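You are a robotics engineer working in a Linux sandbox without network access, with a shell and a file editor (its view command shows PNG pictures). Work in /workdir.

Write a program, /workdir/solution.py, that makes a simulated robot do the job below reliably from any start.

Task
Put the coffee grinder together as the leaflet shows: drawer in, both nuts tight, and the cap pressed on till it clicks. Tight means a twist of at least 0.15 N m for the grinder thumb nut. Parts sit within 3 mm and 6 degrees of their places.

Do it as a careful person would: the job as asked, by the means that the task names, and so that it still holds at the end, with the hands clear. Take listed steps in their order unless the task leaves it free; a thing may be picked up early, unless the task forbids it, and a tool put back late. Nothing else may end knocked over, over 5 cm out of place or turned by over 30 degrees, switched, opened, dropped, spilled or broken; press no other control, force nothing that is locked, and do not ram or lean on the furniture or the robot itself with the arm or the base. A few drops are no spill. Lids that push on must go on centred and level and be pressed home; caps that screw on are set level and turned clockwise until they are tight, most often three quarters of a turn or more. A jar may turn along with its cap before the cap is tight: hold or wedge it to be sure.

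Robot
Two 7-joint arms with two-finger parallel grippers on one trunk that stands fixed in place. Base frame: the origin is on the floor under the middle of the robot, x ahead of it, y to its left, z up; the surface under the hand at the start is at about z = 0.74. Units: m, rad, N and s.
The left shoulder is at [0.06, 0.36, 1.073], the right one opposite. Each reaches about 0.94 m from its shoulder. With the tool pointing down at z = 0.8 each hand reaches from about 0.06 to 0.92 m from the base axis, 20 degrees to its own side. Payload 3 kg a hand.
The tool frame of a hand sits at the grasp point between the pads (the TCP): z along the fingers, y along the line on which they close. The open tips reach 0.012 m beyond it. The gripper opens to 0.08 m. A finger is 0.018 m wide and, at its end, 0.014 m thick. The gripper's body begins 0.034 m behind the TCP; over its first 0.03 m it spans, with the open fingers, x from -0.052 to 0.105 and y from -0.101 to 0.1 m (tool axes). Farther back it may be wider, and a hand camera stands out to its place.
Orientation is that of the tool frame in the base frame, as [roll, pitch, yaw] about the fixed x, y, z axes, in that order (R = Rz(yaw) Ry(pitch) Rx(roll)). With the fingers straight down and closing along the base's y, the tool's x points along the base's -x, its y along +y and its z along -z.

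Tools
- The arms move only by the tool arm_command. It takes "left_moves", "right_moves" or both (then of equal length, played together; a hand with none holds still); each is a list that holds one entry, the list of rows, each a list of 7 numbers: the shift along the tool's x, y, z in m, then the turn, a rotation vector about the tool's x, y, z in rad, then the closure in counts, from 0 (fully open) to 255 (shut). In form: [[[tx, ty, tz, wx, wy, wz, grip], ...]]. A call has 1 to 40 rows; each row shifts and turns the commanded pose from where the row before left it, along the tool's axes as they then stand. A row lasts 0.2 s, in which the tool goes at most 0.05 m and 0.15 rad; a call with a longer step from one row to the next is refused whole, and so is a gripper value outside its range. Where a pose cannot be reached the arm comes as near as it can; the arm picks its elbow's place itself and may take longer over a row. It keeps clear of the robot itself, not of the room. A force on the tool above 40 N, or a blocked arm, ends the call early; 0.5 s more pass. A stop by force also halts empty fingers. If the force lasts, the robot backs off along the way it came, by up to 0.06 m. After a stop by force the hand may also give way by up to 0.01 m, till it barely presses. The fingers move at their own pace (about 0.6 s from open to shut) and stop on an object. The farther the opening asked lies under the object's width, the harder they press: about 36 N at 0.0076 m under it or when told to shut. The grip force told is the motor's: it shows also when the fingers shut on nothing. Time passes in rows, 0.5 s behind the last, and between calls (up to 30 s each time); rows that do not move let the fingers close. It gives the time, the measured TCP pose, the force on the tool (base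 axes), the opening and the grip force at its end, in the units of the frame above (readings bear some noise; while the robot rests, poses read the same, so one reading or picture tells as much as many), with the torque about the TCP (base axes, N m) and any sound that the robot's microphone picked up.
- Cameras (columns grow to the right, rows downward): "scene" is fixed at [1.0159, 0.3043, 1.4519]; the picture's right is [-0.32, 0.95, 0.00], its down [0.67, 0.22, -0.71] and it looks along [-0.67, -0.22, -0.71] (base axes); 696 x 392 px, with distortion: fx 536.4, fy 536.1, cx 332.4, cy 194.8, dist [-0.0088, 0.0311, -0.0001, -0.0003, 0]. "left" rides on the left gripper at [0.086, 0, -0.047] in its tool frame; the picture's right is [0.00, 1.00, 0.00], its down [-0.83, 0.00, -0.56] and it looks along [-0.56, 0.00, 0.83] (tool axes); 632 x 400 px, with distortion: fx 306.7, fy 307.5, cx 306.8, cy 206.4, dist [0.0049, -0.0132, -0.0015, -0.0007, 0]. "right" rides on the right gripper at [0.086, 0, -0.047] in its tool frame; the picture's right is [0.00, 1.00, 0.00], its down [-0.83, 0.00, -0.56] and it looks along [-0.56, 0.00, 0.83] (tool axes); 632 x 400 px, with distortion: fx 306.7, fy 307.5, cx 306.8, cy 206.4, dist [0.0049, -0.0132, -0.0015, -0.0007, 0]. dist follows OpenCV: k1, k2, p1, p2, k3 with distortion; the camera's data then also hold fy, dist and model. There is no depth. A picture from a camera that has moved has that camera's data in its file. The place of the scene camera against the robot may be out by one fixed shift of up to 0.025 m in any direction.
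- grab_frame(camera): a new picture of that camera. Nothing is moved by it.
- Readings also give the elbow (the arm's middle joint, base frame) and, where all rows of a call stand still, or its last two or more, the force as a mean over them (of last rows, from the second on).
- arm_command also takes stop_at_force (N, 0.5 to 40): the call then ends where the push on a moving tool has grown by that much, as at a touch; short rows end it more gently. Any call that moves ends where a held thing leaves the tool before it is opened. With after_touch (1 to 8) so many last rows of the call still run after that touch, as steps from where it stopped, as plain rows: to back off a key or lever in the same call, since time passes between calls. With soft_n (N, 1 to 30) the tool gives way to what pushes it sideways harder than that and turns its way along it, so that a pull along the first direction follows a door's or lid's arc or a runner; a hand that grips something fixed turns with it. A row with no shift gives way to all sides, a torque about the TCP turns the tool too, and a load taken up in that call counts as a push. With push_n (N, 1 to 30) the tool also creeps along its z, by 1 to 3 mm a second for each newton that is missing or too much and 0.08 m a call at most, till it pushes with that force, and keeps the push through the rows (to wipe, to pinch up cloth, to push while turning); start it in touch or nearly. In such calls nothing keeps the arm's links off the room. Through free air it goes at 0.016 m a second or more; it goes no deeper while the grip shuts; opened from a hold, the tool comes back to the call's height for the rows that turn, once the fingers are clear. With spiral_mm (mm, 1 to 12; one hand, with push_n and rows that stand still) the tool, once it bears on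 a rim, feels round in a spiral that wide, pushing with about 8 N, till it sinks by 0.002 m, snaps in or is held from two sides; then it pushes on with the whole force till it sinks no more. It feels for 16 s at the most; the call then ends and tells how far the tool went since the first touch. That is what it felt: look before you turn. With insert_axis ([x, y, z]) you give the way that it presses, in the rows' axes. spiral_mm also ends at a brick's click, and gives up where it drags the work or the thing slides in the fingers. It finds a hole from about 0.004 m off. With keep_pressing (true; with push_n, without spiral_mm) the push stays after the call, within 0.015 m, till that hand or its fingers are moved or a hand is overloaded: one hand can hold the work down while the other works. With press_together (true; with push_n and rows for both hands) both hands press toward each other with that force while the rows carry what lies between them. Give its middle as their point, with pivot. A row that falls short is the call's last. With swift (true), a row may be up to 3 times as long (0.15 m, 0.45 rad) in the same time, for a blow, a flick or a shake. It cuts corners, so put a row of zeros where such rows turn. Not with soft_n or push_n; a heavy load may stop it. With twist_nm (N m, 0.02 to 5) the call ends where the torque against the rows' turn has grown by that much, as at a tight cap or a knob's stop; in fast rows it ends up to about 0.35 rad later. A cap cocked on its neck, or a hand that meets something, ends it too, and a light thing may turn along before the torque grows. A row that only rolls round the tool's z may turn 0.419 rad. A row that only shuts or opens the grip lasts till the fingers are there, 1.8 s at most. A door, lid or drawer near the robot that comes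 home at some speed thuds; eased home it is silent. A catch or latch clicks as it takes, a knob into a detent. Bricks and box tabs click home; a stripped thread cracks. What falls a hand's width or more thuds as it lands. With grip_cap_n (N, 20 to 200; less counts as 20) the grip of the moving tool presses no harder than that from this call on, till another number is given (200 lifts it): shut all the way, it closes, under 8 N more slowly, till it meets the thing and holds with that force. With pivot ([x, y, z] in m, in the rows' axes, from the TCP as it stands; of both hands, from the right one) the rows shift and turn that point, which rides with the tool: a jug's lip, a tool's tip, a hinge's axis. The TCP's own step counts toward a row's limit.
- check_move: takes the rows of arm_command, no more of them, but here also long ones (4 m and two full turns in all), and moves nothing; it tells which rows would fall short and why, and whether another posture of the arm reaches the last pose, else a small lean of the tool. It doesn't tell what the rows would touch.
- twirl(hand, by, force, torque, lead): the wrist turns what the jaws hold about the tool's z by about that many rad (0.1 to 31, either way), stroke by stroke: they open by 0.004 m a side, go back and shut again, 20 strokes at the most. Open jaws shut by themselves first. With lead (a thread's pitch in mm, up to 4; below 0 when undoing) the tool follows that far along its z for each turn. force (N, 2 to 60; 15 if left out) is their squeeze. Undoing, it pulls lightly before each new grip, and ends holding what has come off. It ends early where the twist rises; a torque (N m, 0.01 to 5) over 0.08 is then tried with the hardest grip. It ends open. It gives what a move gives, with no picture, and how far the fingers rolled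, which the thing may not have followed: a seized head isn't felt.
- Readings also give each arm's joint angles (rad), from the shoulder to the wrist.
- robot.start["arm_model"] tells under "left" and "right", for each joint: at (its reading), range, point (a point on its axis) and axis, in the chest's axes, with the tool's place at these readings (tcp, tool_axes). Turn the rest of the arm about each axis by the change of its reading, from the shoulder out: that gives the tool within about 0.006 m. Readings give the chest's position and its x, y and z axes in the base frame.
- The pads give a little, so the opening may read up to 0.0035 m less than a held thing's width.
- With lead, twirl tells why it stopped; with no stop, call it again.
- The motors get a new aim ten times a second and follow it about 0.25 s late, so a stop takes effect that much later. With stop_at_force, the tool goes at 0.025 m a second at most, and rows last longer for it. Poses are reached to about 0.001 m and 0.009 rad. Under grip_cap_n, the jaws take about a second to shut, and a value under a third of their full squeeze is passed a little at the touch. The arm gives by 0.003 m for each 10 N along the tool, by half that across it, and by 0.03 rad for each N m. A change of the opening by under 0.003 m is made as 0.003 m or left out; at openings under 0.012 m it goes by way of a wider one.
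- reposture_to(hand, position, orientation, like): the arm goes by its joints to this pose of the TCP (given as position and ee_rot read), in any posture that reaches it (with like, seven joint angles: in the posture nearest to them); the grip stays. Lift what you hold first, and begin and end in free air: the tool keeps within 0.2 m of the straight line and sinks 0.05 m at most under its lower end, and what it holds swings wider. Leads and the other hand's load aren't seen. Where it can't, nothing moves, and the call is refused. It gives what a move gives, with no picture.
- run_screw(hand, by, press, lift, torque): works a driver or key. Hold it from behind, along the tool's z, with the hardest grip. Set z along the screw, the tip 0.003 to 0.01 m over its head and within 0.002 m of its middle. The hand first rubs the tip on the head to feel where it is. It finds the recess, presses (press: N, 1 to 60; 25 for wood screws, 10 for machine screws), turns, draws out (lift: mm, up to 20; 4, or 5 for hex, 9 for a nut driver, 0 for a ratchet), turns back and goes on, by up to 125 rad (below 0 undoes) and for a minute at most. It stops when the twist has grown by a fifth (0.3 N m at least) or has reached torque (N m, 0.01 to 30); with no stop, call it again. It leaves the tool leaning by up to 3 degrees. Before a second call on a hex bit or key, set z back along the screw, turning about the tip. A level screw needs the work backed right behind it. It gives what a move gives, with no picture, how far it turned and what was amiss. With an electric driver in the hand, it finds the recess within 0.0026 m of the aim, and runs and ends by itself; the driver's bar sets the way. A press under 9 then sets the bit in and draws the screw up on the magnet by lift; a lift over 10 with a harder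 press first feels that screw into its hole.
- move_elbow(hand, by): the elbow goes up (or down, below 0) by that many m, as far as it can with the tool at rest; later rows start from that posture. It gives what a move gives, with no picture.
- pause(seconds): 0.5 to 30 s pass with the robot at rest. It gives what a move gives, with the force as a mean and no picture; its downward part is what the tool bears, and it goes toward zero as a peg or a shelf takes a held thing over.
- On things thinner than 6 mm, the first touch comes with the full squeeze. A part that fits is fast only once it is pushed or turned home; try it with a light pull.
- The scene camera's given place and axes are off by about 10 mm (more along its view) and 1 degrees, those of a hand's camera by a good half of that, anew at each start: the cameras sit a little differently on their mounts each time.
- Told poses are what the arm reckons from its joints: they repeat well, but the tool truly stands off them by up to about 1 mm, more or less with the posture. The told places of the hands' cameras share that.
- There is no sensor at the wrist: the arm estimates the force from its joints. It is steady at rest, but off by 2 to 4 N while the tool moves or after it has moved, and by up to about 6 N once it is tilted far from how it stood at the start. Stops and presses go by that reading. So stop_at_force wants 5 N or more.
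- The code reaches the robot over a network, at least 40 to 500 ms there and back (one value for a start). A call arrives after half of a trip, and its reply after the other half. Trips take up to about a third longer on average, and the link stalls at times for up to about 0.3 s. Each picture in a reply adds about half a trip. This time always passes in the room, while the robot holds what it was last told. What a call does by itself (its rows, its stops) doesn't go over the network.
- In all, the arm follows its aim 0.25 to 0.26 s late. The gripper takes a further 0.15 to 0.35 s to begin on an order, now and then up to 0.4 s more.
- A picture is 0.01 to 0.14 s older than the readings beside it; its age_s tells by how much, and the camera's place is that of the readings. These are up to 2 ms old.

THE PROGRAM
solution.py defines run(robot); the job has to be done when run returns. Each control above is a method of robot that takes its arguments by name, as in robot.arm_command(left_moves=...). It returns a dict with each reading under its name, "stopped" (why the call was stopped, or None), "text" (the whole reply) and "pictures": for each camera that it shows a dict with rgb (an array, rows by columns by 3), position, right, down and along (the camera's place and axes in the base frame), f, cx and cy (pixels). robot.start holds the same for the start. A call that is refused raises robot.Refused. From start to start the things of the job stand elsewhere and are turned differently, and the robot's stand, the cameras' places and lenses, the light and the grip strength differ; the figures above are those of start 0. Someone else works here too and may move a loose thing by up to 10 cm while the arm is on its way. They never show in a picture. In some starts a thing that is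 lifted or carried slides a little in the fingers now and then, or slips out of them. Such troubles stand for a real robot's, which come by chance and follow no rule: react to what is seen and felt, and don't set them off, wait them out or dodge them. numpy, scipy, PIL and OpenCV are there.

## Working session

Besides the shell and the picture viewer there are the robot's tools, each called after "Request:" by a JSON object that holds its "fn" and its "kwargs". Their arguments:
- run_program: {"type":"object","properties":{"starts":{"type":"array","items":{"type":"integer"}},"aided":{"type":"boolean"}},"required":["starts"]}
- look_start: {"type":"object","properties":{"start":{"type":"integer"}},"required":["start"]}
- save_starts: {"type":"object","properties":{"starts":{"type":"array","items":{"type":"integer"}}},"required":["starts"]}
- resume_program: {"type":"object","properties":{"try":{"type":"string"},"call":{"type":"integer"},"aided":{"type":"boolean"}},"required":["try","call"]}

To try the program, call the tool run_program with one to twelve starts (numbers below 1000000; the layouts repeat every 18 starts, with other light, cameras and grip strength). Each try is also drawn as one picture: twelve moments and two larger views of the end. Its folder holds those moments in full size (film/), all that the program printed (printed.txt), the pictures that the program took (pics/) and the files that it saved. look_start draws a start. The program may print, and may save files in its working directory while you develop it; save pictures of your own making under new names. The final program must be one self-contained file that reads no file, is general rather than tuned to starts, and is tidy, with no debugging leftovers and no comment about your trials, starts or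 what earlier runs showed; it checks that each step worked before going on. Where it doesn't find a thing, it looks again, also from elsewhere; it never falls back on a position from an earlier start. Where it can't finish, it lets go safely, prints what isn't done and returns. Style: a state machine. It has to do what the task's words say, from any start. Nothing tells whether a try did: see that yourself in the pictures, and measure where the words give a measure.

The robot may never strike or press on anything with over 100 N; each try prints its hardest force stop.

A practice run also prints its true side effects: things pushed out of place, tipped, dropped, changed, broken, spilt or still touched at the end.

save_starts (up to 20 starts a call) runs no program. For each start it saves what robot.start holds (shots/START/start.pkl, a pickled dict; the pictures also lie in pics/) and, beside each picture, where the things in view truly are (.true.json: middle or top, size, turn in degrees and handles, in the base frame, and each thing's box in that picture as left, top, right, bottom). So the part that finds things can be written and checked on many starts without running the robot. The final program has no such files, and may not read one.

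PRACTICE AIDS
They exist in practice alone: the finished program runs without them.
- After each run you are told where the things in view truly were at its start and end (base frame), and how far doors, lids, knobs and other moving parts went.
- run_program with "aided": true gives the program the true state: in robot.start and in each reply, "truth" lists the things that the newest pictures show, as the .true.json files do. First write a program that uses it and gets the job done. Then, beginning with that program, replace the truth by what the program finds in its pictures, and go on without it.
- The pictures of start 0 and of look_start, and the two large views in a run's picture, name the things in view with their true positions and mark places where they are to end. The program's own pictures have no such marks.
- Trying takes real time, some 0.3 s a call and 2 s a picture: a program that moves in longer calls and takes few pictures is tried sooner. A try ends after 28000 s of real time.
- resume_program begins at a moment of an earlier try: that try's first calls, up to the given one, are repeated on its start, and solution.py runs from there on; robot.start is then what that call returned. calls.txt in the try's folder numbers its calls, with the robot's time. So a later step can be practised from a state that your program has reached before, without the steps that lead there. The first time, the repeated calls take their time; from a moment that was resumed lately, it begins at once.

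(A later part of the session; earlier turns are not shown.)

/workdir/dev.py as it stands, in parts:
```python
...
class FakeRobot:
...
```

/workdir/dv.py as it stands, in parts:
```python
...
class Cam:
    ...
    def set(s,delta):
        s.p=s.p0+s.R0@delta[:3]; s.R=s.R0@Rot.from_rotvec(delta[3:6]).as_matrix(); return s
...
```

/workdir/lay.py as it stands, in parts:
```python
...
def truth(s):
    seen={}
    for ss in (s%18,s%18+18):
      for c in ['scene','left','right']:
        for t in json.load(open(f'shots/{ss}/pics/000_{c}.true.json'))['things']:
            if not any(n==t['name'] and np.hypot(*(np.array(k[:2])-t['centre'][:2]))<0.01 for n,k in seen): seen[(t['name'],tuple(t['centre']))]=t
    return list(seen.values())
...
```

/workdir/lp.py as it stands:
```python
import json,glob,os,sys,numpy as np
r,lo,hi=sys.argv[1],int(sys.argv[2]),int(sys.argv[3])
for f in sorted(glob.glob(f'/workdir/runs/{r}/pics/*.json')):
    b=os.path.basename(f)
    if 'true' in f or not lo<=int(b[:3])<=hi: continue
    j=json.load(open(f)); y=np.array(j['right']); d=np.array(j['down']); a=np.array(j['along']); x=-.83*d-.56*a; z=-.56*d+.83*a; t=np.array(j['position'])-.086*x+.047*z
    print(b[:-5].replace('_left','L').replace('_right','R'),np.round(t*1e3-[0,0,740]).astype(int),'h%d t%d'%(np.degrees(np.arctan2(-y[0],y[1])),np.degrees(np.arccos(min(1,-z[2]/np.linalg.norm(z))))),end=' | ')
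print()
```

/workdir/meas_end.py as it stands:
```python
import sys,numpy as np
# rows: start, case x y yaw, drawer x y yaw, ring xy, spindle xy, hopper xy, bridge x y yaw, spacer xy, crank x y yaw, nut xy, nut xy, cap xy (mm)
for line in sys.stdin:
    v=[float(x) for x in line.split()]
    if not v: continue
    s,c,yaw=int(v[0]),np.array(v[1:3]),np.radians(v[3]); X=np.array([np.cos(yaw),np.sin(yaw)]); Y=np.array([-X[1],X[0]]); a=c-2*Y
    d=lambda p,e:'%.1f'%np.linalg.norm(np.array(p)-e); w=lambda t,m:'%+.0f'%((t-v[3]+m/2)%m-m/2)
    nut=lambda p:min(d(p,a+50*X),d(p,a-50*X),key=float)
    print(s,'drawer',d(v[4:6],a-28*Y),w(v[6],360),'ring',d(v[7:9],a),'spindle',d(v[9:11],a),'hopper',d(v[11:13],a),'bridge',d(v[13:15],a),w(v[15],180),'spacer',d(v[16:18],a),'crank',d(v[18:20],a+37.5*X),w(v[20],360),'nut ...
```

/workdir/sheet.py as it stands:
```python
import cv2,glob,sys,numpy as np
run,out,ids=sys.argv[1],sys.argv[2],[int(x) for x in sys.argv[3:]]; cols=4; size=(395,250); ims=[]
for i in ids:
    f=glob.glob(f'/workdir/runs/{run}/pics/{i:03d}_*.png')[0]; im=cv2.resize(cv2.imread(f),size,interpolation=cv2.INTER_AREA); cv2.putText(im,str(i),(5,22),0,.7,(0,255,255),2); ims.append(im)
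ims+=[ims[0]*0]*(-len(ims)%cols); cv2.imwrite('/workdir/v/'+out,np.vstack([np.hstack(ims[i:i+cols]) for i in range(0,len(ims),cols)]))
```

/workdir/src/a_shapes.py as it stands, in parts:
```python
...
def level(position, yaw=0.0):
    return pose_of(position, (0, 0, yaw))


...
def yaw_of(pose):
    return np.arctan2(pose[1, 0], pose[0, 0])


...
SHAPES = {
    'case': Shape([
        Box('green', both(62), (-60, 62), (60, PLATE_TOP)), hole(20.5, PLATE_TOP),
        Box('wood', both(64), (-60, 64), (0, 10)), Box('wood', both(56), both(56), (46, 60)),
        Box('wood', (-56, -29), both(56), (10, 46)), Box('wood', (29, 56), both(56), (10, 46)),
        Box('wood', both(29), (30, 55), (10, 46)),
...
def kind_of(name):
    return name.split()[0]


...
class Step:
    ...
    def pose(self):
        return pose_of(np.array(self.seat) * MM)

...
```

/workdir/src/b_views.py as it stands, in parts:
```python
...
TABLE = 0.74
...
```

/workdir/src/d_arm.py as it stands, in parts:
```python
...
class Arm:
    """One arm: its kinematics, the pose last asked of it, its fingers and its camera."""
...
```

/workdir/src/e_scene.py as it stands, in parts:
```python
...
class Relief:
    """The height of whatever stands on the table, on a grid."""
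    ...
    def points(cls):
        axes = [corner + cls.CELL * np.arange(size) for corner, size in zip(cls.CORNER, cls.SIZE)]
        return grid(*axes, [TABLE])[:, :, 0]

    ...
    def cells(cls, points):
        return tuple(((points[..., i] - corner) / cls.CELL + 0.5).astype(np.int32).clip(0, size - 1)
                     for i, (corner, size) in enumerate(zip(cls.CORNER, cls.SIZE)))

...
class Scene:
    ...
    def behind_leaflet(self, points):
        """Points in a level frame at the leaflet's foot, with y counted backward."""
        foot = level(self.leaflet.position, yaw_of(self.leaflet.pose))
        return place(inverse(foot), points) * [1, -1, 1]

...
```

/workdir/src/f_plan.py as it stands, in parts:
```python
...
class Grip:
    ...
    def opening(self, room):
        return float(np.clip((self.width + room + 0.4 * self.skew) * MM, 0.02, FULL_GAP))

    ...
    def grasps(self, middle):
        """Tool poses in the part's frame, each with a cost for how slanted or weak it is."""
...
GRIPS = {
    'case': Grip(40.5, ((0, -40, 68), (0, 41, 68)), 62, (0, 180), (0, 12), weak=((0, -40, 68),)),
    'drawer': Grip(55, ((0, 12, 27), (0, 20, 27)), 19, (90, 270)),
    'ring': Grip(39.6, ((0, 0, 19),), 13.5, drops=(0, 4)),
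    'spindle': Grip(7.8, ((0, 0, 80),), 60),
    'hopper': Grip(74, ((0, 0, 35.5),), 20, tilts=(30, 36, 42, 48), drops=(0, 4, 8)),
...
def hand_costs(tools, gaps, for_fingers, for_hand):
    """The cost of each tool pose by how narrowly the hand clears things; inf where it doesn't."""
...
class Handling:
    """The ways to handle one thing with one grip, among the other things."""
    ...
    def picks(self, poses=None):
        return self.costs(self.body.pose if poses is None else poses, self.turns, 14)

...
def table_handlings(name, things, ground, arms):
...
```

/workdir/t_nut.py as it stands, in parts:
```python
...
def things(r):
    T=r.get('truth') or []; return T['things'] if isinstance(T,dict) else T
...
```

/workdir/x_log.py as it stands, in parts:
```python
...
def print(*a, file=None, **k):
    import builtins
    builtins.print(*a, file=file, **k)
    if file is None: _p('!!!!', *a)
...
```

View /workdir/runs/039_start207/film.png

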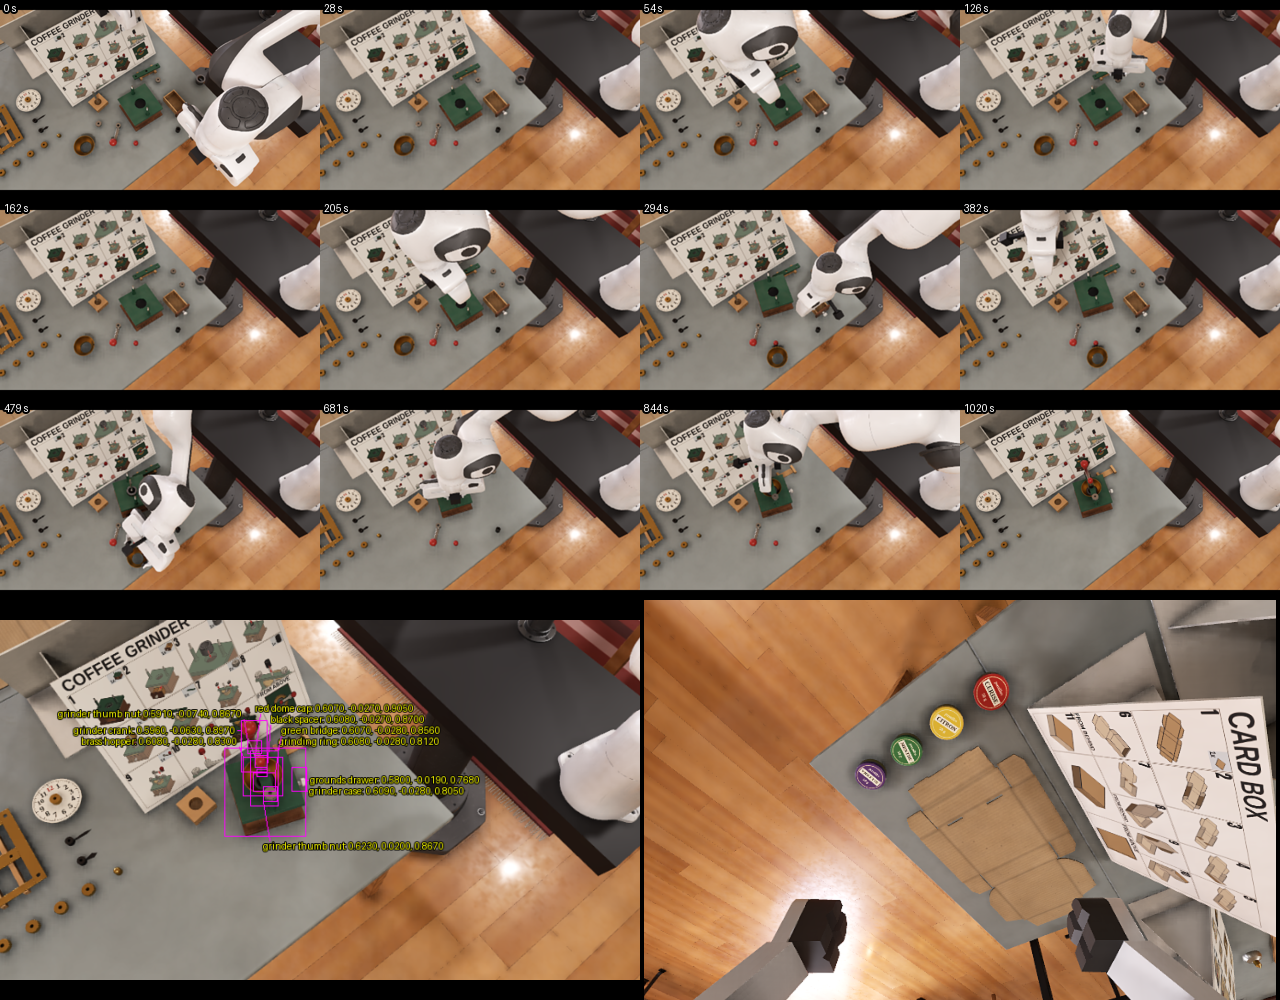

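Request:
{"fn": "run_program", "kwargs": {"starts": [208,209,210,211,212,213]}}

```text
start 208: the program ran to its end; ended at 668 s after 362 calls; force stops 0; side effects: none; picture: runs/040_start208/film.png
truly, at the start (base frame, m): grinder case middle [0.765, -0.032, 0.805], turned 108.0 degrees; grounds drawer middle [0.477, -0.047, 0.758], turned -65.0 degrees; grinding ring middle [0.558, -0.199, 0.752], turned 111.0 degrees; grinder spindle middle [0.647, -0.211, 0.798], turned -151.0 degrees; brass hopper middle [0.789, -0.19, 0.758], turned 161.0 degrees; green bridge middle [0.387, -0.233, 0.756], turned -164.0 degrees; black spacer middle [0.626, -0.104, 0.75], turned 128.0 degrees; grinder crank middle [0.345, 0.021, 0.759], turned 155.0 degrees; grinder thumb nut middle [0.643, -0.029, 0.747], turned 153.0 degrees; grinder thumb nut middle [0.556, -0.134, 0.747], turned 130.0 degrees; red dome cap middle [0.407, -0.169, 0.748], turned -71.0 degrees; grinder leaflet middle [0.56, -0.394, 0.873], turned 180.0 degrees; bridge rest middle [0.387, -0.233, 0.746], turned -164.0 degrees; spindle block middle [0.647, -0.211, 0.75], turned -151.0 degrees
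truly, at the end (base frame, m): grinder case middle [0.648, -0.009, 0.805], turned -177.0 degrees; grounds drawer middle [0.645, 0.021, 0.768], turned -177.0 degrees; grinding ring middle [0.649, -0.007, 0.812], turned 131.0 degrees; grinder spindle middle [0.649, -0.007, 0.853], turned -15.0 degrees; brass hopper middle [0.649, -0.007, 0.83], turned -177.0 degrees; green bridge middle [0.649, -0.007, 0.856], turned 3.0 degrees; black spacer middle [0.649, -0.007, 0.87], turned -14.0 degrees; grinder crank middle [0.611, -0.009, 0.897], turned -176.0 degrees; grinder thumb nut middle [0.698, -0.005, 0.867], turned 112.0 degrees; grinder thumb nut middle [0.598, -0.01, 0.867], turned 104.0 degrees; red dome cap middle [0.648, -0.006, 0.905], turned -65.0 degrees

start 209: the program ran to its end; ended at 1533 s after 636 calls; force stops 0; side effects: none; picture: runs/040_start209/film.png
truly, at the start (base frame, m): grinder case middle [0.552, -0.024, 0.805], turned 100.0 degrees; grounds drawer middle [0.755, 0.091, 0.758], turned 179.0 degrees; grinding ring middle [0.559, 0.155, 0.752], turned -66.0 degrees; grinder spindle middle [0.727, -0.045, 0.798], turned 152.0 degrees; brass hopper middle [0.855, 0.065, 0.758], turned 122.0 degrees; green bridge middle [0.394, -0.084, 0.756], turned 168.0 degrees; black spacer middle [0.399, 0.01, 0.75], turned -145.0 degrees; grinder crank middle [0.33, 0.107, 0.759], turned 97.0 degrees; grinder thumb nut middle [0.474, 0.168, 0.747], turned 80.0 degrees; grinder thumb nut middle [0.644, 0.134, 0.747], turned 37.0 degrees; red dome cap middle [0.298, -0.186, 0.748], turned 173.0 degrees; grinder leaflet middle [0.597, -0.239, 0.873], turned 179.0 degrees; bridge rest middle [0.394, -0.084, 0.746], turned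 168.0 degrees; box leaflet middle [0.63, -0.456, 0.873], turned 0.0 degrees
truly, at the end (base frame, m): grinder case middle [0.598, 0.01, 0.805], turned 127.0 degrees; grounds drawer middle [0.623, 0.027, 0.768], turned 127.0 degrees; grinding ring middle [0.6, 0.011, 0.812], turned -77.0 degrees; grinder spindle middle [0.599, 0.012, 0.852], turned -153.0 degrees; brass hopper middle [0.6, 0.012, 0.83], turned -175.0 degrees; green bridge middle [0.6, 0.012, 0.856], turned -53.0 degrees; black spacer middle [0.599, 0.013, 0.87], turned -137.0 degrees; grinder crank middle [0.576, 0.044, 0.896], turned 126.0 degrees; grinder thumb nut middle [0.63, -0.028, 0.867], turned 62.0 degrees; grinder thumb nut middle [0.569, 0.051, 0.867], turned 11.0 degrees; red dome cap middle [0.312, -0.264, 0.748], turned 179.0 degrees; red tin middle [0.36, -0.587, 0.75], turned -5.0 degrees
drawer: the cap lies otherwise than it did
drawer: the cap is not where it was
drawer: the case is not where it was
crank: the move was stopped: stopped in row 12 (left hand): the held thing left the tool; the commanded pose is now the measured one
crank: the crank has to be moved on the table first
cap: there is no room to take the part
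cap: no way was found to make room
cap: there is no room to take the part
cap: no way was found to make room
cap: there is no room to take the part
cap: no way was found to make room
cap: there is no room to take the part
cap: no way was found to make room
cap: there is no room to take the part
cap: no way was found to make room
cap: there is no room to take the part
cap: no way was found to make room
cap: there is no room to take the part
cap: no way was found to make room
cap: there is no room to take the part
cap: no way was found to make room
cap: there is no room to take the part
Not done: cap

start 210: the program ran to its end; ended at 788 s after 378 calls; force stops 0; side effects: none; picture: runs/040_start210/film.png
truly, at the start (base frame, m): grinder case middle [0.565, -0.062, 0.805], turned -9.0 degrees; grounds drawer middle [0.687, 0.094, 0.758], turned 155.0 degrees; grinding ring middle [0.315, 0.116, 0.752], turned 104.0 degrees; grinder spindle middle [0.682, -0.145, 0.798], turned 180.0 degrees; brass hopper middle [0.747, -0.028, 0.758], turned 8.0 degrees; green bridge middle [0.375, -0.074, 0.756], turned -159.0 degrees; black spacer middle [0.549, 0.144, 0.75], turned -171.0 degrees; grinder crank middle [0.323, 0.018, 0.759], turned -155.0 degrees; grinder thumb nut middle [0.417, 0.037, 0.747], turned 45.0 degrees; grinder thumb nut middle [0.453, -0.149, 0.747], turned 24.0 degrees; red dome cap middle [0.377, 0.123, 0.748], turned -126.0 degrees; grinder leaflet middle [0.56, -0.294, 0.873], turned 180.0 degrees; spindle block middle [0.682, -0.145, 0.75], turned 180.0 degrees; box leaflet middle [0.63, -0.506, 0.873], turned 0.0 degrees; bridge rest middle [0.375, -0.074, 0.746], turned -159.0 degrees; centre cap middle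 [0.87, -0.125, 0.748], turned 180.0 degrees
truly, at the end (base frame, m): grinder case middle [0.568, -0.043, 0.805], turned -145.0 degrees; grounds drawer middle [0.552, -0.017, 0.768], turned -145.0 degrees; grinding ring middle [0.568, -0.041, 0.812], turned 76.0 degrees; grinder spindle middle [0.568, -0.041, 0.852], turned -161.0 degrees; brass hopper middle [0.567, -0.042, 0.83], turned -112.0 degrees; green bridge middle [0.568, -0.042, 0.856], turned -145.0 degrees; black spacer middle [0.568, -0.041, 0.87], turned 173.0 degrees; grinder crank middle [0.537, -0.063, 0.897], turned -144.0 degrees; grinder thumb nut middle [0.608, -0.012, 0.867], turned 13.0 degrees; grinder thumb nut middle [0.526, -0.07, 0.867], turned 23.0 degrees; red dome cap middle [0.568, -0.04, 0.905], turned -126.0 degrees

start 211: the program ran to its end; ended at 618 s after 336 calls; force stops 0; side effects: none; picture: runs/040_start211/film.png
truly, at the start (base frame, m): grinder case middle [0.556, -0.099, 0.805], turned 173.0 degrees; grounds drawer middle [0.61, 0.071, 0.758], turned -68.0 degrees; grinding ring middle [0.717, 0.07, 0.752], turned 105.0 degrees; grinder spindle middle [0.717, -0.153, 0.798], turned 179.0 degrees; brass hopper middle [0.747, -0.034, 0.758], turned 84.0 degrees; green bridge middle [0.365, -0.115, 0.756], turned -158.0 degrees; black spacer middle [0.32, -0.188, 0.75], turned 51.0 degrees; grinder crank middle [0.385, 0.074, 0.759], turned -153.0 degrees; grinder thumb nut middle [0.373, -0.02, 0.747], turned 143.0 degrees; grinder thumb nut middle [0.437, -0.009, 0.747], turned -100.0 degrees; red dome cap middle [0.489, 0.075, 0.748], turned 87.0 degrees; grinder leaflet middle [0.593, -0.296, 0.873], turned -180.0 degrees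; bridge rest middle [0.365, -0.115, 0.746], turned -158.0 degrees; box leaflet middle [0.63, -0.506, 0.873], turned 0.0 degrees; spindle block middle [0.717, -0.153, 0.75], turned 179.0 degrees
truly, at the end (base frame, m): grinder case middle [0.555, -0.099, 0.805], turned 172.0 degrees; grounds drawer middle [0.559, -0.069, 0.768], turned 172.0 degrees; grinding ring middle [0.556, -0.097, 0.812], turned 123.0 degrees; grinder spindle middle [0.556, -0.097, 0.852], turned -86.0 degrees; brass hopper middle [0.555, -0.097, 0.83], turned 64.0 degrees; green bridge middle [0.556, -0.097, 0.856], turned 172.0 degrees; black spacer middle [0.556, -0.097, 0.87], turned 143.0 degrees; grinder crank middle [0.517, -0.092, 0.897], turned 173.0 degrees; grinder thumb nut middle [0.506, -0.09, 0.867], turned 174.0 degrees; grinder thumb nut middle [0.605, -0.104, 0.867], turned -111.0 degrees; red dome cap middle [0.554, -0.097, 0.905], turned 72.0 degrees

start 212: the program ran to its end; ended at 810 s after 388 calls; force stops 0; side effects: none; picture: runs/040_start212/film.png
truly, at the start (base frame, m): grinder case middle [0.499, -0.061, 0.805], turned -178.0 degrees; grounds drawer middle [0.482, 0.178, 0.758], turned 103.0 degrees; grinding ring middle [0.349, 0.027, 0.752], turned -98.0 degrees; grinder spindle middle [0.609, -0.073, 0.798], turned -179.0 degrees; brass hopper middle [0.723, -0.054, 0.758], turned -179.0 degrees; green bridge middle [0.327, -0.061, 0.756], turned 164.0 degrees; black spacer middle [0.638, 0.044, 0.75], turned 1.0 degrees; grinder crank middle [0.264, 0.045, 0.759], turned -93.0 degrees; grinder thumb nut middle [0.521, 0.031, 0.747], turned 2.0 degrees; grinder thumb nut middle [0.371, 0.127, 0.747], turned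 -164.0 degrees; red dome cap middle [0.595, 0.051, 0.748], turned 31.0 degrees; grinder leaflet middle [0.51, -0.244, 0.873], turned 180.0 degrees; spindle block middle [0.609, -0.073, 0.75], turned -179.0 degrees; box leaflet middle [0.58, -0.456, 0.873], turned 0.0 degrees; centre cap middle [0.82, -0.075, 0.748], turned 180.0 degrees; enamel clock face middle [0.845, -0.275, 0.754], turned 180.0 degrees
truly, at the end (base frame, m): grinder case middle [0.723, 0.09, 0.805], turned -179.0 degrees; grounds drawer middle [0.722, 0.12, 0.768], turned -179.0 degrees; grinding ring middle [0.723, 0.091, 0.812], turned -54.0 degrees; grinder spindle middle [0.724, 0.092, 0.853], turned -159.0 degrees; brass hopper middle [0.723, 0.092, 0.83], turned 152.0 degrees; green bridge middle [0.723, 0.091, 0.856], turned -179.0 degrees; black spacer middle [0.724, 0.092, 0.87], turned 64.0 degrees; grinder crank middle [0.686, 0.091, 0.897], turned -178.0 degrees; grinder thumb nut middle [0.673, 0.091, 0.867], turned 16.0 degrees; grinder thumb nut middle [0.773, 0.093, 0.867], turned -145.0 degrees; red dome cap middle [0.724, 0.093, 0.905], turned -30.0 degrees
crank: it is not home yet

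start 213: the program ran to its end; ended at 740 s after 351 calls; force stops 1, the hardest at 42 N; side effects: none; picture: runs/040_start213/film.png
truly, at the start (base frame, m): grinder case middle [0.562, -0.02, 0.805], turned -177.0 degrees; grounds drawer middle [0.623, 0.109, 0.758], turned 72.0 degrees; grinding ring middle [0.34, 0.124, 0.752], turned -25.0 degrees; grinder spindle middle [0.704, -0.089, 0.798], turned -179.0 degrees; brass hopper middle [0.757, 0.086, 0.758], turned -125.0 degrees; green bridge middle [0.411, -0.06, 0.756], turned -175.0 degrees; black spacer middle [0.299, -0.014, 0.75], turned 143.0 degrees; grinder crank middle [0.436, 0.113, 0.759], turned -118.0 degrees; grinder thumb nut middle [0.348, 0.206, 0.747], turned -59.0 degrees; grinder thumb nut middle [0.38, 0.026, 0.747], turned -102.0 degrees; red dome cap middle [0.707, -0.002, 0.748], turned 81.0 degrees; grinder leaflet middle [0.56, -0.244, 0.873], turned 180.0 degrees; box leaflet middle [0.63, -0.456, 0.873], turned 0.0 degrees; spindle block middle [0.704, -0.089, 0.75], turned -179.0 degrees; bridge rest middle [0.411, -0.06, 0.746], turned -175.0 degrees
truly, at the end (base frame, m): grinder case middle [0.513, 0.034, 0.805], turned 63.0 degrees; grounds drawer middle [0.54, 0.019, 0.768], turned 63.0 degrees; grinding ring middle [0.515, 0.033, 0.812], turned -17.0 degrees; grinder spindle middle [0.515, 0.033, 0.853], turned -118.0 degrees; brass hopper middle [0.515, 0.033, 0.83], turned 31.0 degrees; green bridge middle [0.515, 0.033, 0.856], turned 63.0 degrees; black spacer middle [0.515, 0.033, 0.87], turned 163.0 degrees; grinder crank middle [0.532, 0.067, 0.896], turned 63.0 degrees; grinder thumb nut middle [0.538, 0.077, 0.867], turned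 -80.0 degrees; grinder thumb nut middle [0.492, -0.012, 0.867], turned 144.0 degrees; red dome cap middle [0.515, 0.034, 0.905], turned 79.0 degrees; red tin middle [0.36, -0.587, 0.75], turned -5.0 degrees
```

```bash
cd /workdir && python3 meas_end.py <<'E'
208 648 -9 -177 645 21 -177 649 -7 649 -7 649 -7 649 -7 3 649 -7 611 -9 -176 698 -5 598 -10 648 -6
210 568 -43 -145 552 -17 -145 568 -41 568 -41 567 -42 568 -42 -145 568 -41 537 -63 -144 608 -12 526 -70 568 -40
211 555 -99 172 559 -69 172 556 -97 556 -97 555 -97 556 -97 172 556 -97 517 -92 173 506 -90 605 -104 554 -97
212 723 90 -179 722 120 -179 723 91 724 92 723 92 723 91 -179 724 92 686 91 -178 673 91 773 93 724 93
213 513 34 63 540 19 63 515 33 515 33 515 33 515 33 63 515 33 532 67 63 538 77 492 -12 515 34
E
grep -l "Not done" runs/040*/printed.txt; python3 lp.py 040_start209 0 200 | cut -c1-3500; ls runs/040_start209/pics | tail -3
```

```text
208 drawer 1.4 +0 ring 1.1 spindle 1.1 hopper 1.1 bridge 1.1 +0 spacer 1.1 crank 0.6 +1 nuts 0.6 0.4 cap 1.0
210 drawer 1.9 +0 ring 1.2 spindle 1.2 hopper 0.7 bridge 1.3 +0 spacer 1.2 crank 0.9 +1 nuts 0.7 0.1 cap 1.8
211 drawer 0.3 +0 ring 0.7 spindle 0.7 hopper 0.3 bridge 0.7 +0 spacer 0.7 crank 1.2 +1 nuts 0.2 0.2 cap 1.3
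212 drawer 0.5 +0 ring 1.0 spindle 1.0 hopper 0.0 bridge 1.0 +0 spacer 1.0 crank 0.6 +1 nuts 0.1 0.1 cap 1.4
213 drawer 1.4 +0 ring 0.2 spindle 0.2 hopper 0.2 bridge 0.2 +0 spacer 0.2 crank 0.5 +0 nuts 0.8 0.5 cap 0.9
runs/040_start209/printed.txt
000L [482 242 284] h0 t0 | 000R [ 483 -188  360] h0 t0 | 000_scene [699 322 947] h65 t48 | 006R [ 365 -240  310] h0 t19 | 009R [496  -5 309] h-49 t15 | 012R [550  22 310] h89 t15 | 014R [693 -82 311] h150 t10 | 021L [420 129 311] h-89 t14 | 023L [ 421 -185  310] h-89 t19 | 027L [661  69 311] h-90 t14 | 029L [634 -38 311] h-149 t10 | 033L [667  20 310] h0 t10 | 035L [ 430 -136  310] h9 t14 | 038L [395  80 311] h0 t19 | 044R [ 294 -182   64] h113 t41 | 047R [ 299 -203   67] h124 t41 | 051R [ 368 -265  310] h0 t19 | 053R [498 -29 311] h-50 t14 | 056R [552  -3 310] h89 t14 | 059R [ 696 -107  309] h150 t9 | 064L [422 104 310] h-90 t15 | 067L [ 422 -210  311] h-90 t19 | 069L [662  44 312] h-89 t14 | 071L [637 -63 311] h-150 t9 | 074L [669  -5 311] h0 t9 | 076L [ 432 -162  310] h9 t14 | 078L [398  55 311] h0 t19 | 081L [514 -31 124] h-79 t0 | 084L [515 -31  75] h-79 t0 | 086L [515 -31  75] h-79 t0 | 089L [571 -18 106] h-49 t0 | 095L [570 -19 123] h-49 t0 | 097L [755  99  85] h-91 t0 | 100L [756  99  34] h-91 t0 | 102L [756  99  34] h-90 t0 | 106L [576 -14 204] h-139 t0 | 109L [698  89  45] h-139 t0 | 122L [683  76  82] h-139 t15 | 126L [600   6 330] h-80 t14 | 128L [602   6 330] h20 t14 | 129L [602   6 330] h20 t14 | 132L [560 155  77] h-71 t0 | 135L [560 155  26] h-71 t0 | 137L [560 155  26] h-71 t0 | 140L [601   4 167] h-79 t0 | 142L [601   6 103] h-79 t0 | 149L [600   6 116] h-79 t1 | 151L [726 -47 142] h-146 t14 | 154L [725 -46  93] h-146 t14 | 156L [725 -46  94] h-146 t14 | 160L [599   4 230] h-86 t14 | 162L [600   5 177] h-86 t14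 | 168L [600   4 178] h-87 t14 | 171L [853  69  91] h108 t41 | 174L [853  70  40] h108 t41 | 176L [853  70  40] h108 t41 | 180L [595   5 217] h175 t41 | 183L [595   7 129] h175 t42 | 189L [595   7 149] h175 t42 | 191L [372 -82  77] h168 t18 | 192L [372 -82  77] h168 t18 | 195L [374 -81  28] h167 t19 | 197L [374 -80  28] h167 t19 | 
679_right.png
682_right.json
682_right.png
```

View /workdir/runs/040_start209/film.png

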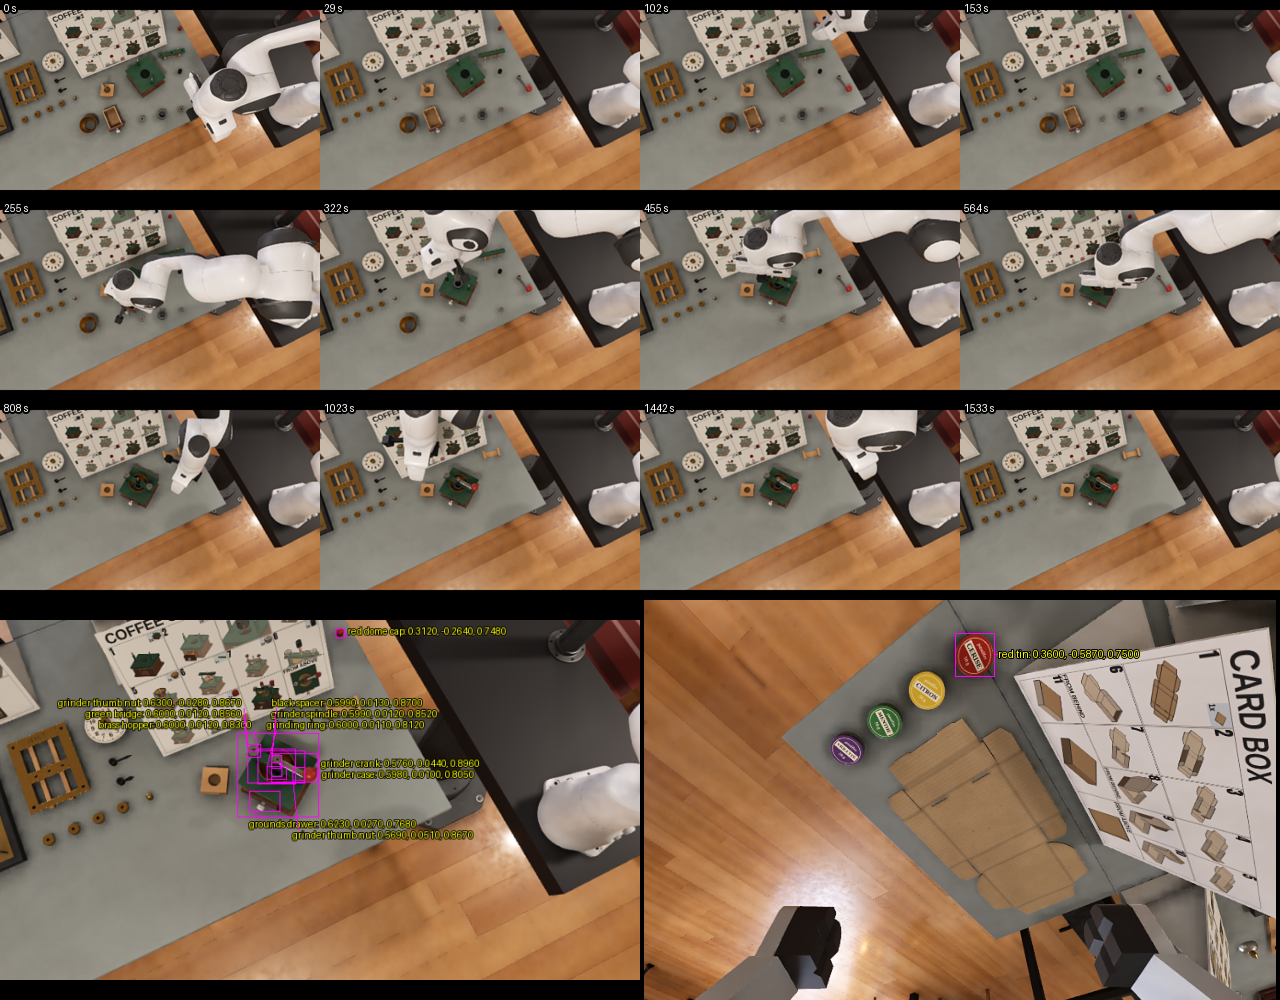

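```bash
cd /workdir && python3 sheet.py 040_start209 s209.png 6 44 47 51 && cat > t_209.py <<'E'
from dev import *
sc=pickle.load(open('v/scene11.pkl','rb'))
for n,b in sc.things.items(): b.shape=SHAPES[kind_of(n)]
sc.strays=set(); sc.too_heavy=False; R=FakeRobot(11); arms=[Arm(R,'left'),Arm(R,'right')]
print(sc.leaflet.position, np.degrees(yaw_of(sc.leaflet.pose)), sc.things['cap'].position, [t['centre'] for t in truth(11) if 'grinder leaf' in t['name']])
h=sc.ground.heights
for y in np.arange(-.14,-.42,-.02): print('%.2f'%y,' '.join('%3d'%((h[Relief.cells(np.array([x,y,0]))]-TABLE)*1e3) for x in np.arange(.26,.44,.01)))
sc.things['cap'].pose=level((.312,-.264,TABLE),0)
for tilts,leans in [((0,15,-12,-16,-20,30,42),(0,)),((52,62,70),(0,)),((-28,-35),(0,)),((0,20,40),(12,-12)),((0,20,40),(24,-24))]:
    g=replace(GRIPS['cap'],tilts=tilts,leans=leans); w=Handling('cap',sc.things,sc.ground,arms,g); t=time.time()
    tools=(w.body.pose@w.turns@w.grasps[:,None]).reshape(-1,4,4)
    hc=hand_costs(tools,(g.opening(14),.018),w.others,w.others)
    p=w.picks()
    print(tilts,leans,'hand ok',np.isfinite(hc).reshape(len(w.grasps),-1).sum(1),'left',p[0,0].min(1),'right',p[1,0].min(1),round(time.time()-t,1))
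E
OMP_NUM_THREADS=1 python3 - < t_209.py
```

```text
[ 0.6  -0.14  0.74] -0.859094634981667 [ 0.3  -0.19  0.74] [[0.597, -0.239, 0.873]]
-0.14   0   0   0   0   0   0   0   0   0   0   0   0   0   3   3   3   3   2
-0.16   0   0   0   0   0   0   0   0   0   0   0   0   0  37  37  37  37  36
-0.18   0   0   0   0   0   0   0   0   0   0   0   0   0  71  71  71  70  70
-0.20   0   0   0   0   0   0   0   0   0   0   0   0   0 108 107 107 107 107
-0.22   0   0   0   0   0   0   0   0   0   0   0   0   0 142 141 141 141 141
-0.24   0   0   0   0   0   0   0   0   0   0   0   0   0 175 175 175 175 174
-0.26   0   0   0   0   0   0   0   0   0   0   0   0   0 212 212 211 211 211
-0.28   0   0   0   0   0   0   0   0   0   0   0   0   0 246 246 245 245 245
-0.30 265 265 265 265 265 265 265 265 265 265 265 265 265 265 265 265 265 265
-0.32 265 265 265 265 265 265 265 265 265 265 265 265 265 265 265 265 265 265
-0.34 265 265 265 265 265 265 265 265 265 265 265 265 265 265 265 265 265 265
-0.36 265 265 265 265 265 265 265 265 265 265 265 265 265 265 265 265 265 265
-0.38 265 265 265 265 265 265 265 265 265 265 265 265 265 265 265 265 265 265
-0.40 265 265 265 265 265 265 265 265 265 265 265 265 265 265 265 265 265 265
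(0, 15, -12, -16, -20, 30, 42) (0,) hand ok [0 0 0 0 0 0 0] left [inf inf inf inf inf inf inf] right [inf inf inf inf inf inf inf] 0.0
(52, 62, 70) (0,) hand ok [1 0 0] left [inf inf inf] right [inf inf inf] 0.0
(-28, -35) (0,) hand ok [0 0] left [inf inf] right [inf inf] 0.0
(0, 20, 40) (12, -12) hand ok [0 0 0 0 0 0] left [inf inf inf inf inf inf] right [inf inf inf inf inf inf] 0.0
(0, 20, 40) (24, -24) hand ok [0 0 0 0 0 0] left [inf inf inf inf inf inf] right [inf inf inf inf inf inf] 0.0
```

View /workdir/v/s209.png

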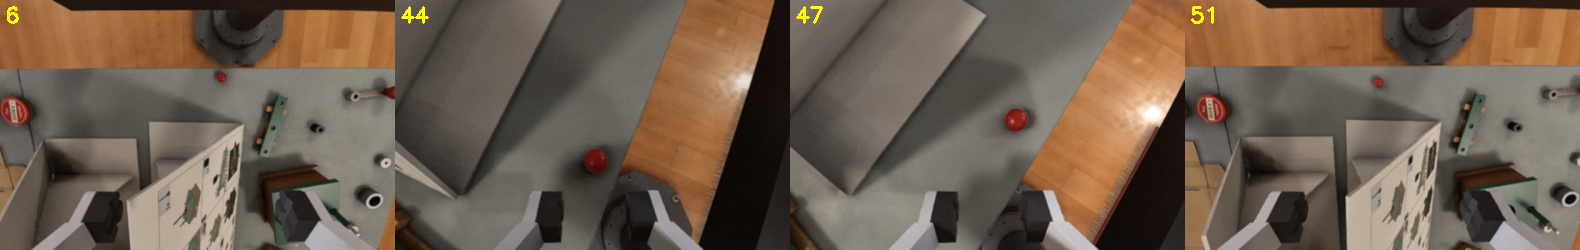

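```bash
cd /workdir && sed -n 1,74p src/e_scene.py; sed -n 104,330p src/e_scene.py | grep -n "" | sed -n 1,230p | cut -d: -f2-; grep -n "'leaflet'" -A6 src/a_shapes.py
```

```text
# ---------------------------------------------------------------------------------------------
# What is known of the table
# ---------------------------------------------------------------------------------------------

# The things in the order in which they are searched for, the most striking first.
THINGS = ('case', 'hopper', 'drawer', 'bridge', 'block', 'spindle', 'crank', 'ring', 'cap',
          'spacer', 'nut 1', 'nut 2')
REST_HEIGHT, REST_FLOOR, BLOCK_FLOOR = 12 * MM, 4 * MM, 6 * MM
STANDING = leeway((30, 30, 0.15), (0.05, 0.05, 30))
ON_TABLE = leeway((30, 30, 0.05), (0.02, 0.02, 30))
LEANING = leeway((30, 30, 10), (15, 15, 30))
CONVINCING = 0.36       # the least merit at which a thing counts as seen
SURE = 0.62             # from this merit on, no better match is looked for


def merit(body, views, scenery):
    """How sure it is that the body is where its pose says (0 to 1)."""
    edges, paint, count = agreement(body, views, scenery)
    return edges * paint * min(1.0, count / 20)


def best_of(fits):
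    return max(fits, key=lambda fit: fit[0])


def poses_beside(pose, distance):
    return [pose @ pose_of(side * distance * axis) for axis in np.eye(3)[:2] for side in (-1, 1)]


def area_round(body, reach):
    span = reach + body.shape.radius
    return [(centre - span, centre + span) for centre in body.middle[:2]]


class Relief:
    """The height of whatever stands on the table, on a grid."""

    CELL, CORNER, SIZE = 1.5 * MM, (0.05, -0.64), (680, 760)

    def __init__(self, heights):
        self.heights = heights
        self.widened = {}

    @classmethod
    def points(cls):
        axes = [corner + cls.CELL * np.arange(size) for corner, size in zip(cls.CORNER, cls.SIZE)]
        return grid(*axes, [TABLE])[:, :, 0]

    @classmethod
    def cells(cls, points):
        return tuple(((points[..., i] - corner) / cls.CELL + 0.5).astype(np.int32).clip(0, size - 1)
                     for i, (corner, size) in enumerate(zip(cls.CORNER, cls.SIZE)))

    def plus(self, bodies):
        heights = self.heights.copy()
        for body in bodies:
            cloud = body.cloud
            np.maximum.at(heights, self.cells(cloud), cloud[:, 2].astype(np.float32))
        return Relief(heights)

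    def under(self, points, margin):
        """The greatest height within the margin of each point."""
        if margin not in self.widened:
            self.widened[margin] = cv2.dilate(self.heights, disc(margin))
        rows, columns = self.cells(points)
        return self.widened[margin].take(rows * self.SIZE[1] + columns)


def disc(radius):
    return cv2.getStructuringElement(cv2.MORPH_ELLIPSE, (2 * round(radius / Relief.CELL) + 1,) * 2)


        return self.ground.plus(self.bodies(*left_out))

    def behind_leaflet(self, points):
        """Points in a level frame at the leaflet's foot, with y counted backward."""
        foot = level(self.leaflet.position, yaw_of(self.leaflet.pose))
        return place(inverse(foot), points) * [1, -1, 1]

    def riders(self, name):
        """The fitted parts that go wherever this thing goes."""
        return self.fitted if name == 'case' else []

    def take_stock(self, views):
        """Finds anew everything that is not fitted to the case."""
        sweep = Sweep(views, WORK_AREA, [self.leaflet])
        before = self.things
        self.things = {name: body for name, body in before.items() if name == 'rest'}
        for name in sorted(THINGS, key=lambda name: name in self.strays and name != 'case'):
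            if name in self.fitted:
                continue
            heights = (REST_HEIGHT, 0) if name == 'bridge' else (0,)
            if name in self.strays and name == 'bridge':
                heights += (REST_FLOOR,)
            if name in self.strays and 'case' in self.things:
                heights += (PLATE_TOP * MM,)
            last, score, body = before.get(name), 0, None
            if last is not None and name in self.strays:
                near = Sweep(views, area_round(last, 0.17), [self.leaflet])
                score, body = self.search(name, near, 4, heights, last)
            if score < 0.5:
                _, body = best_of([(score + 0.1 * bool(body), body),
                                   self.search(name, sweep, 6, heights, last)])
            if body is not None:
                self.things[name] = body
                for step in STEPS[:len(self.riders(name))]:
                    shape = SHAPES[kind_of(step.name)]
                    self.things[step.name] = Body(shape, body.pose @ step.resting)
        bridge = self.things.get('bridge')
        on_rest = bridge is not None and abs(bridge.position[2] - TABLE - REST_HEIGHT) < 4 * MM
        if on_rest and not ('bridge' in self.strays and 'rest' in before):
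            self.things['rest'] = Body(SHAPES['rest'], raised(bridge.pose, -REST_HEIGHT))
        self.map_table(views)

    def search(self, name, sweep, count, heights, last=None):
        """The merit and the body of the best match of a loose thing in the sweep, or 0 and None.
        last is the body as it was last known."""
        kind, fits = kind_of(name), [(0, None)]
        shapes = [SHAPES[kind], *[s for s in FALLEN if s.kind == kind and name in self.strays]]
        for shape in shapes:
            seen = assembly(len(self.fitted)) if name == 'case' else shape
            sectors = 1 + int(shape.period / 0.55) if isinstance(shape, Fallen) else 1
            poses = [pose for height in heights for pose in sweep.best_poses(
                Body(seen, level((TABLE + height) * UP)), self.vacant(name, sweep, height),
                1 if height > 0.05 else count, sectors)]
            if shape is SHAPES['spindle'] and 'block' in self.things:
                poses.insert(0, raised(self.things['block'].pose, BLOCK_FLOOR))
            if name == 'case':      # its front and back look much alike
                poses = [pose @ level((0, 0, 0), turn) for pose in poses[:2] for turn in (0, np.pi)]
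            if last is not None and last.shape is shape and last.position[2] < TABLE + 0.013:
                poses.insert(0, level(last.position, yaw_of(last.pose)))
            score, pose = self.weigh(name, seen, poses, sweep.views)
            if 0.25 < score < SURE:     # it may have settled on the wrong one of two parallel edges
                poses = poses_beside(pose, 4 * MM)
                score, pose = best_of([(score, pose), self.weigh(name, seen, poses, sweep.views)])
            if score and last is not None and last.shape is shape:      # likelier to lie as it did
                score += 0.06 * (norm(last.position - pose[:3, 3]) < 3 * MM)
            fits.append((score, Body(shape, pose)))
            if score > 0.78:
                break
        if name in self.strays and best_of(fits)[0] < SURE:
            fits += [self.prop_up(name, body, sweep.views) for score, body in fits if score > 0.1]
        score, body = best_of(fits)
        return (score, body) if score > CONVINCING else (0, None)

    def prop_up(self, name, flat, views):
        """The merit and the body of a thing if it leans on something, near a poor flat match."""
        others = self.bodies(name, *self.riders(name))
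        props = cKDTree(np.vstack([body.cloud for body in (self.leaflet, *others)]))
        fits = [(0, None)]
        if name != 'case' and props.query(flat.cloud)[0].min() > 0.01:
            return fits[0]
        tilt = min(0.35, 0.016 / flat.shape.radius)
        for bearing in np.radians(np.arange(0, 360, 60)):
            turn = tilt * np.array([np.cos(bearing), np.sin(bearing), 0])
            body = Body(flat.shape, pose_of(flat.middle, turn) @ pose_of(-flat.middle) @ flat.pose)
            body.pose = raised(body.pose, TABLE - body.cloud[:, 2].min())
            refine([body], views, others, LEANING, (8, 6, 4, 2.5, 1.5, 1))
            score = merit(body, views, others)
            note('search', name, body, views, score)
            propped = name == 'case' or props.query(body.cloud)[0].min() < 3 * MM
            if propped and body.cloud[:, 2].min() > TABLE - 2 * MM:
                fits.append((score - 0.08, body))
        return best_of(fits)

    def vacant(self, name, sweep, height):
        """Where in the sweep the thing could be, at this height above the table."""
        if height > 0.05 and 'case' in self.things:
            off = abs(place(inverse(self.case.pose), sweep.points)[..., :2])
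            return (off.max(-1) < 0.062) & (norm(off) > 0.025)
        others = self.bodies(name, 'rest', *self.riders(name))
        taken = cKDTree(np.vstack([self.leaflet.position, *[b.cloud[::3] for b in others]])[:, :2])
        free = np.isinf(taken.query(sweep.points[..., :2], distance_upper_bound=5 * MM)[0])
        behind = self.behind_leaflet(sweep.points)
        return free & ((abs(behind[..., 0]) > 0.21) | (behind[..., 1] < 0))

    def weigh(self, name, shape, poses, views):
        """Fits the shape from each of these poses in turn; returns the best merit and its pose."""
        scenery, fits = [self.leaflet, *self.bodies(name, *self.riders(name))], [(0, None)]
        for pose in poses:
            body = Body(shape, pose)
            refine([body], views, scenery)
            taken = any(norm(other.middle - body.middle) < 7 * MM
                        for other in scenery if other.shape is not SHAPES['rest'])
            score = 0 if taken else merit(body, views, scenery)
            note('search', name, body, views, score)
            to_ground = min((other[2, 3] - body.position[2] for other in poses), key=abs)
            fits.append((score, raised(body.pose, to_ground)))
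            if score > SURE and name != 'case':
                break
        return best_of(fits)

    def map_table(self, views):
        """Notes where the table top is, and what stands on it besides the job's things."""
        points = Relief.points()
        coarse = points[::3, ::3].reshape(-1, 3)
        scenery = [self.leaflet, *self.bodies()]
        bare, seen = np.zeros(len(coarse)), np.zeros(len(coarse))
        for view in views:
            sees = view.sees(coarse, scenery)
            if sees.any():
                colours = np.vstack([view.colours(p) for p in np.array_split(coarse[sees], 4)])
                greyish = colours.max(1) < 1.3 * colours.min(1)
                bare[sees] += greyish & (abs(colours.mean(1) - 0.85) < 0.55)
                seen += sees
        masks = np.uint8([bare > 0.5 * seen, (bare < 0.25 * seen) & (seen > 1)])
        bare, other = (cv2.resize(mask.reshape(len(points[::3]), -1), points.shape[1::-1])
                       for mask in masks)
        bare = cv2.morphologyEx(bare, cv2.MORPH_OPEN, disc(6 * MM))
        count, patches = cv2.connectedComponents(bare)
        largest = patches == 1 + np.bincount(patches.ravel(), minlength=2)[1:].argmax()
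        self.table = np.zeros(bare.shape, np.uint8)
        if count > 1:
            cv2.fillConvexPoly(self.table, cv2.convexHull(cv2.findNonZero(np.uint8(largest))), 1)
        flat = Relief(np.full(bare.shape, TABLE, np.float32))
        known = flat.plus(self.bodies()).under(points, 12 * MM) > TABLE + MM
        clutter = other & cv2.erode(self.table, disc(9 * MM)) & ~known
        clutter = cv2.morphologyEx(clutter, cv2.MORPH_OPEN, disc(3 * MM))
        behind = self.behind_leaflet(points)
        top = self.leaflet.cloud[:, 2].max() - TABLE
        slope = np.clip(behind[..., 1] * self.leaflet.pose[2, 2] / self.leaflet.pose[2, 1], 0, top)
        slope *= abs(behind[..., 0]) < np.where(behind[..., 1] < 0.16, 0.213, 0.35)
        self.ground = Relief((TABLE + np.maximum(slope, 0.025 * clutter)).astype(np.float32))

    def fit(self, name, views, pose, doubt, reaches):
        """Fits a thing to the views, beginning at this pose; returns its merit and its pose."""
        body, scenery = Body(self.things[name].shape, pose), self.bodies(name)
        refine([body], views, scenery, doubt, reaches)
        score = merit(body, views, scenery)
        note('fit', name, body, views, score)
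        return score, body.pose

    def find_near(self, name, views, reach):
        """Looks for a loose thing within reach of where it was; False if it isn't there."""
        known = self.things[name]
        score, pose = self.fit(name, views, known.settled, FLAT, (4, 2.5, 1.5, 1))
        if name in self.strays or score < 0.55 and name != 'spindle':
            sweep = Sweep(views, area_round(known, reach))
            other, body = self.search(name, sweep, 3, [known.cloud[:, 2].min() - TABLE])
            if body and other > score + (0.03 if body.shape is known.shape else 0.14):
                score, pose, known.shape = other, body.pose, body.shape
        if score > CONVINCING:
            self.move(name, pose)
        return score > CONVINCING

    def track(self, name, views):
        """Fits a standing thing to close views; False if they don't bear it out."""
        start, reaches = self.things[name].settled, (2.5, 1.5, 0.8)
        fits = [self.fit(name, views, start, STANDING, reaches)]
        for pose in poses_beside(start, 2.5 * MM) if fits[0][0] < 0.55 else ():
            score, pose = self.fit(name, views, pose, STANDING, reaches)
            fits.append((score - 0.05, pose))
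        score, pose = best_of(fits)
        if score > CONVINCING:
            self.move(name, pose)
        return score > CONVINCING

    def move(self, name, pose):
        change = pose @ inverse(self.things[name].pose)
        for part in [name, *self.riders(name)]:
            self.things[part].pose = change @ self.things[part].pose
```

```bash
cd /workdir && cp -r src src_bak14 && cat > t_209.py <<'E'
from dev import *
offs=set()
for s in range(36):
    T={t['name']:t for t in truth(s)}
    if 'box leaflet' in T and 'grinder leaflet' in T:
        a,b=T['grinder leaflet'],T['box leaflet']; offs.add((tuple(np.round(np.subtract(b['centre'],a['centre'])[:2],2).tolist()),tuple(a['size']),tuple(b['size'])))
print(offs)
sc=pickle.load(open('v/scene11.pkl','rb'))
for n,b in sc.things.items(): b.shape=SHAPES[kind_of(n)]
sc.strays=set(); sc.too_heavy=False; R=FakeRobot(11); arms=[Arm(R,'left'),Arm(R,'right')]
old=sc.ground
h=sc.ground.heights.copy(); h[(sc.behind_leaflet(Relief.points())[...,0]<-0.213)&(h>TABLE+.03)]=TABLE; new=Relief(h)
for name,ground in (('old',old),('new',new)):
  print(name)
  for y in (-.19,-.23,-.264,-.30,-.34):
    row=[]
    for x in (.29,.312,.335,.355):
        sc.things['cap'].pose=level((x,y,TABLE),0)
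        p=table_handlings('cap',sc.things,ground,arms)[0].picks(); row.append('L%5.1f R%5.1f'%(p[0].min(),p[1].min()))
    print(y,' | '.join(row),flush=True)
E
time OMP_NUM_THREADS=1 python3 - < t_209.py
```

```text
{((0.09, -0.21), (0.42, 0.193, 0.265), (0.42, 0.193, 0.265)), ((0.09, -0.22), (0.42, 0.193, 0.265), (0.42, 0.193, 0.265)), ((0.05, -0.21), (0.42, 0.193, 0.265), (0.42, 0.193, 0.265)), ((0.03, -0.22), (0.42, 0.193, 0.265), (0.42, 0.193, 0.265)), ((0.04, -0.21), (0.42, 0.193, 0.265), (0.42, 0.193, 0.265)), ((0.07, -0.22), (0.42, 0.193, 0.265), (0.42, 0.193, 0.265)), ((0.07, -0.21), (0.42, 0.193, 0.265), (0.42, 0.193, 0.265)), ((0.06, -0.21), (0.42, 0.193, 0.265), (0.42, 0.193, 0.265))}
old
-0.19 L  3.2 R  1.7 | L  0.4 R  1.6 | L  0.8 R  1.9 | L  inf R  inf
-0.23 L  4.2 R  3.2 | L  inf R  inf | L  4.7 R  inf | L  inf R  inf
-0.264 L  inf R  inf | L  inf R  inf | L  inf R  inf | L  inf R  inf
-0.3 L  inf R  inf | L  inf R  inf | L  inf R  inf | L  inf R  inf
-0.34 L  inf R  inf | L  inf R  inf | L  inf R  inf | L  inf R  inf
new
-0.19 L  3.2 R  1.7 | L  0.4 R  1.6 | L  0.8 R  1.9 | L  inf R  inf
-0.23 L  3.2 R  3.0 | L  3.4 R  inf | L  2.9 R  inf | L  inf R  inf
-0.264 L  3.3 R  inf | L  3.4 R  inf | L  inf R  inf | L  inf R  inf
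-0.3 L  3.3 R  inf | L  3.4 R  inf | L  inf R  inf | L  inf R  inf
-0.34 L  3.3 R  inf | L  3.4 R  inf | L  inf R  inf | L  inf R  inf
real	0m2.892s
user	0m2.649s
sys	0m0.229s
```

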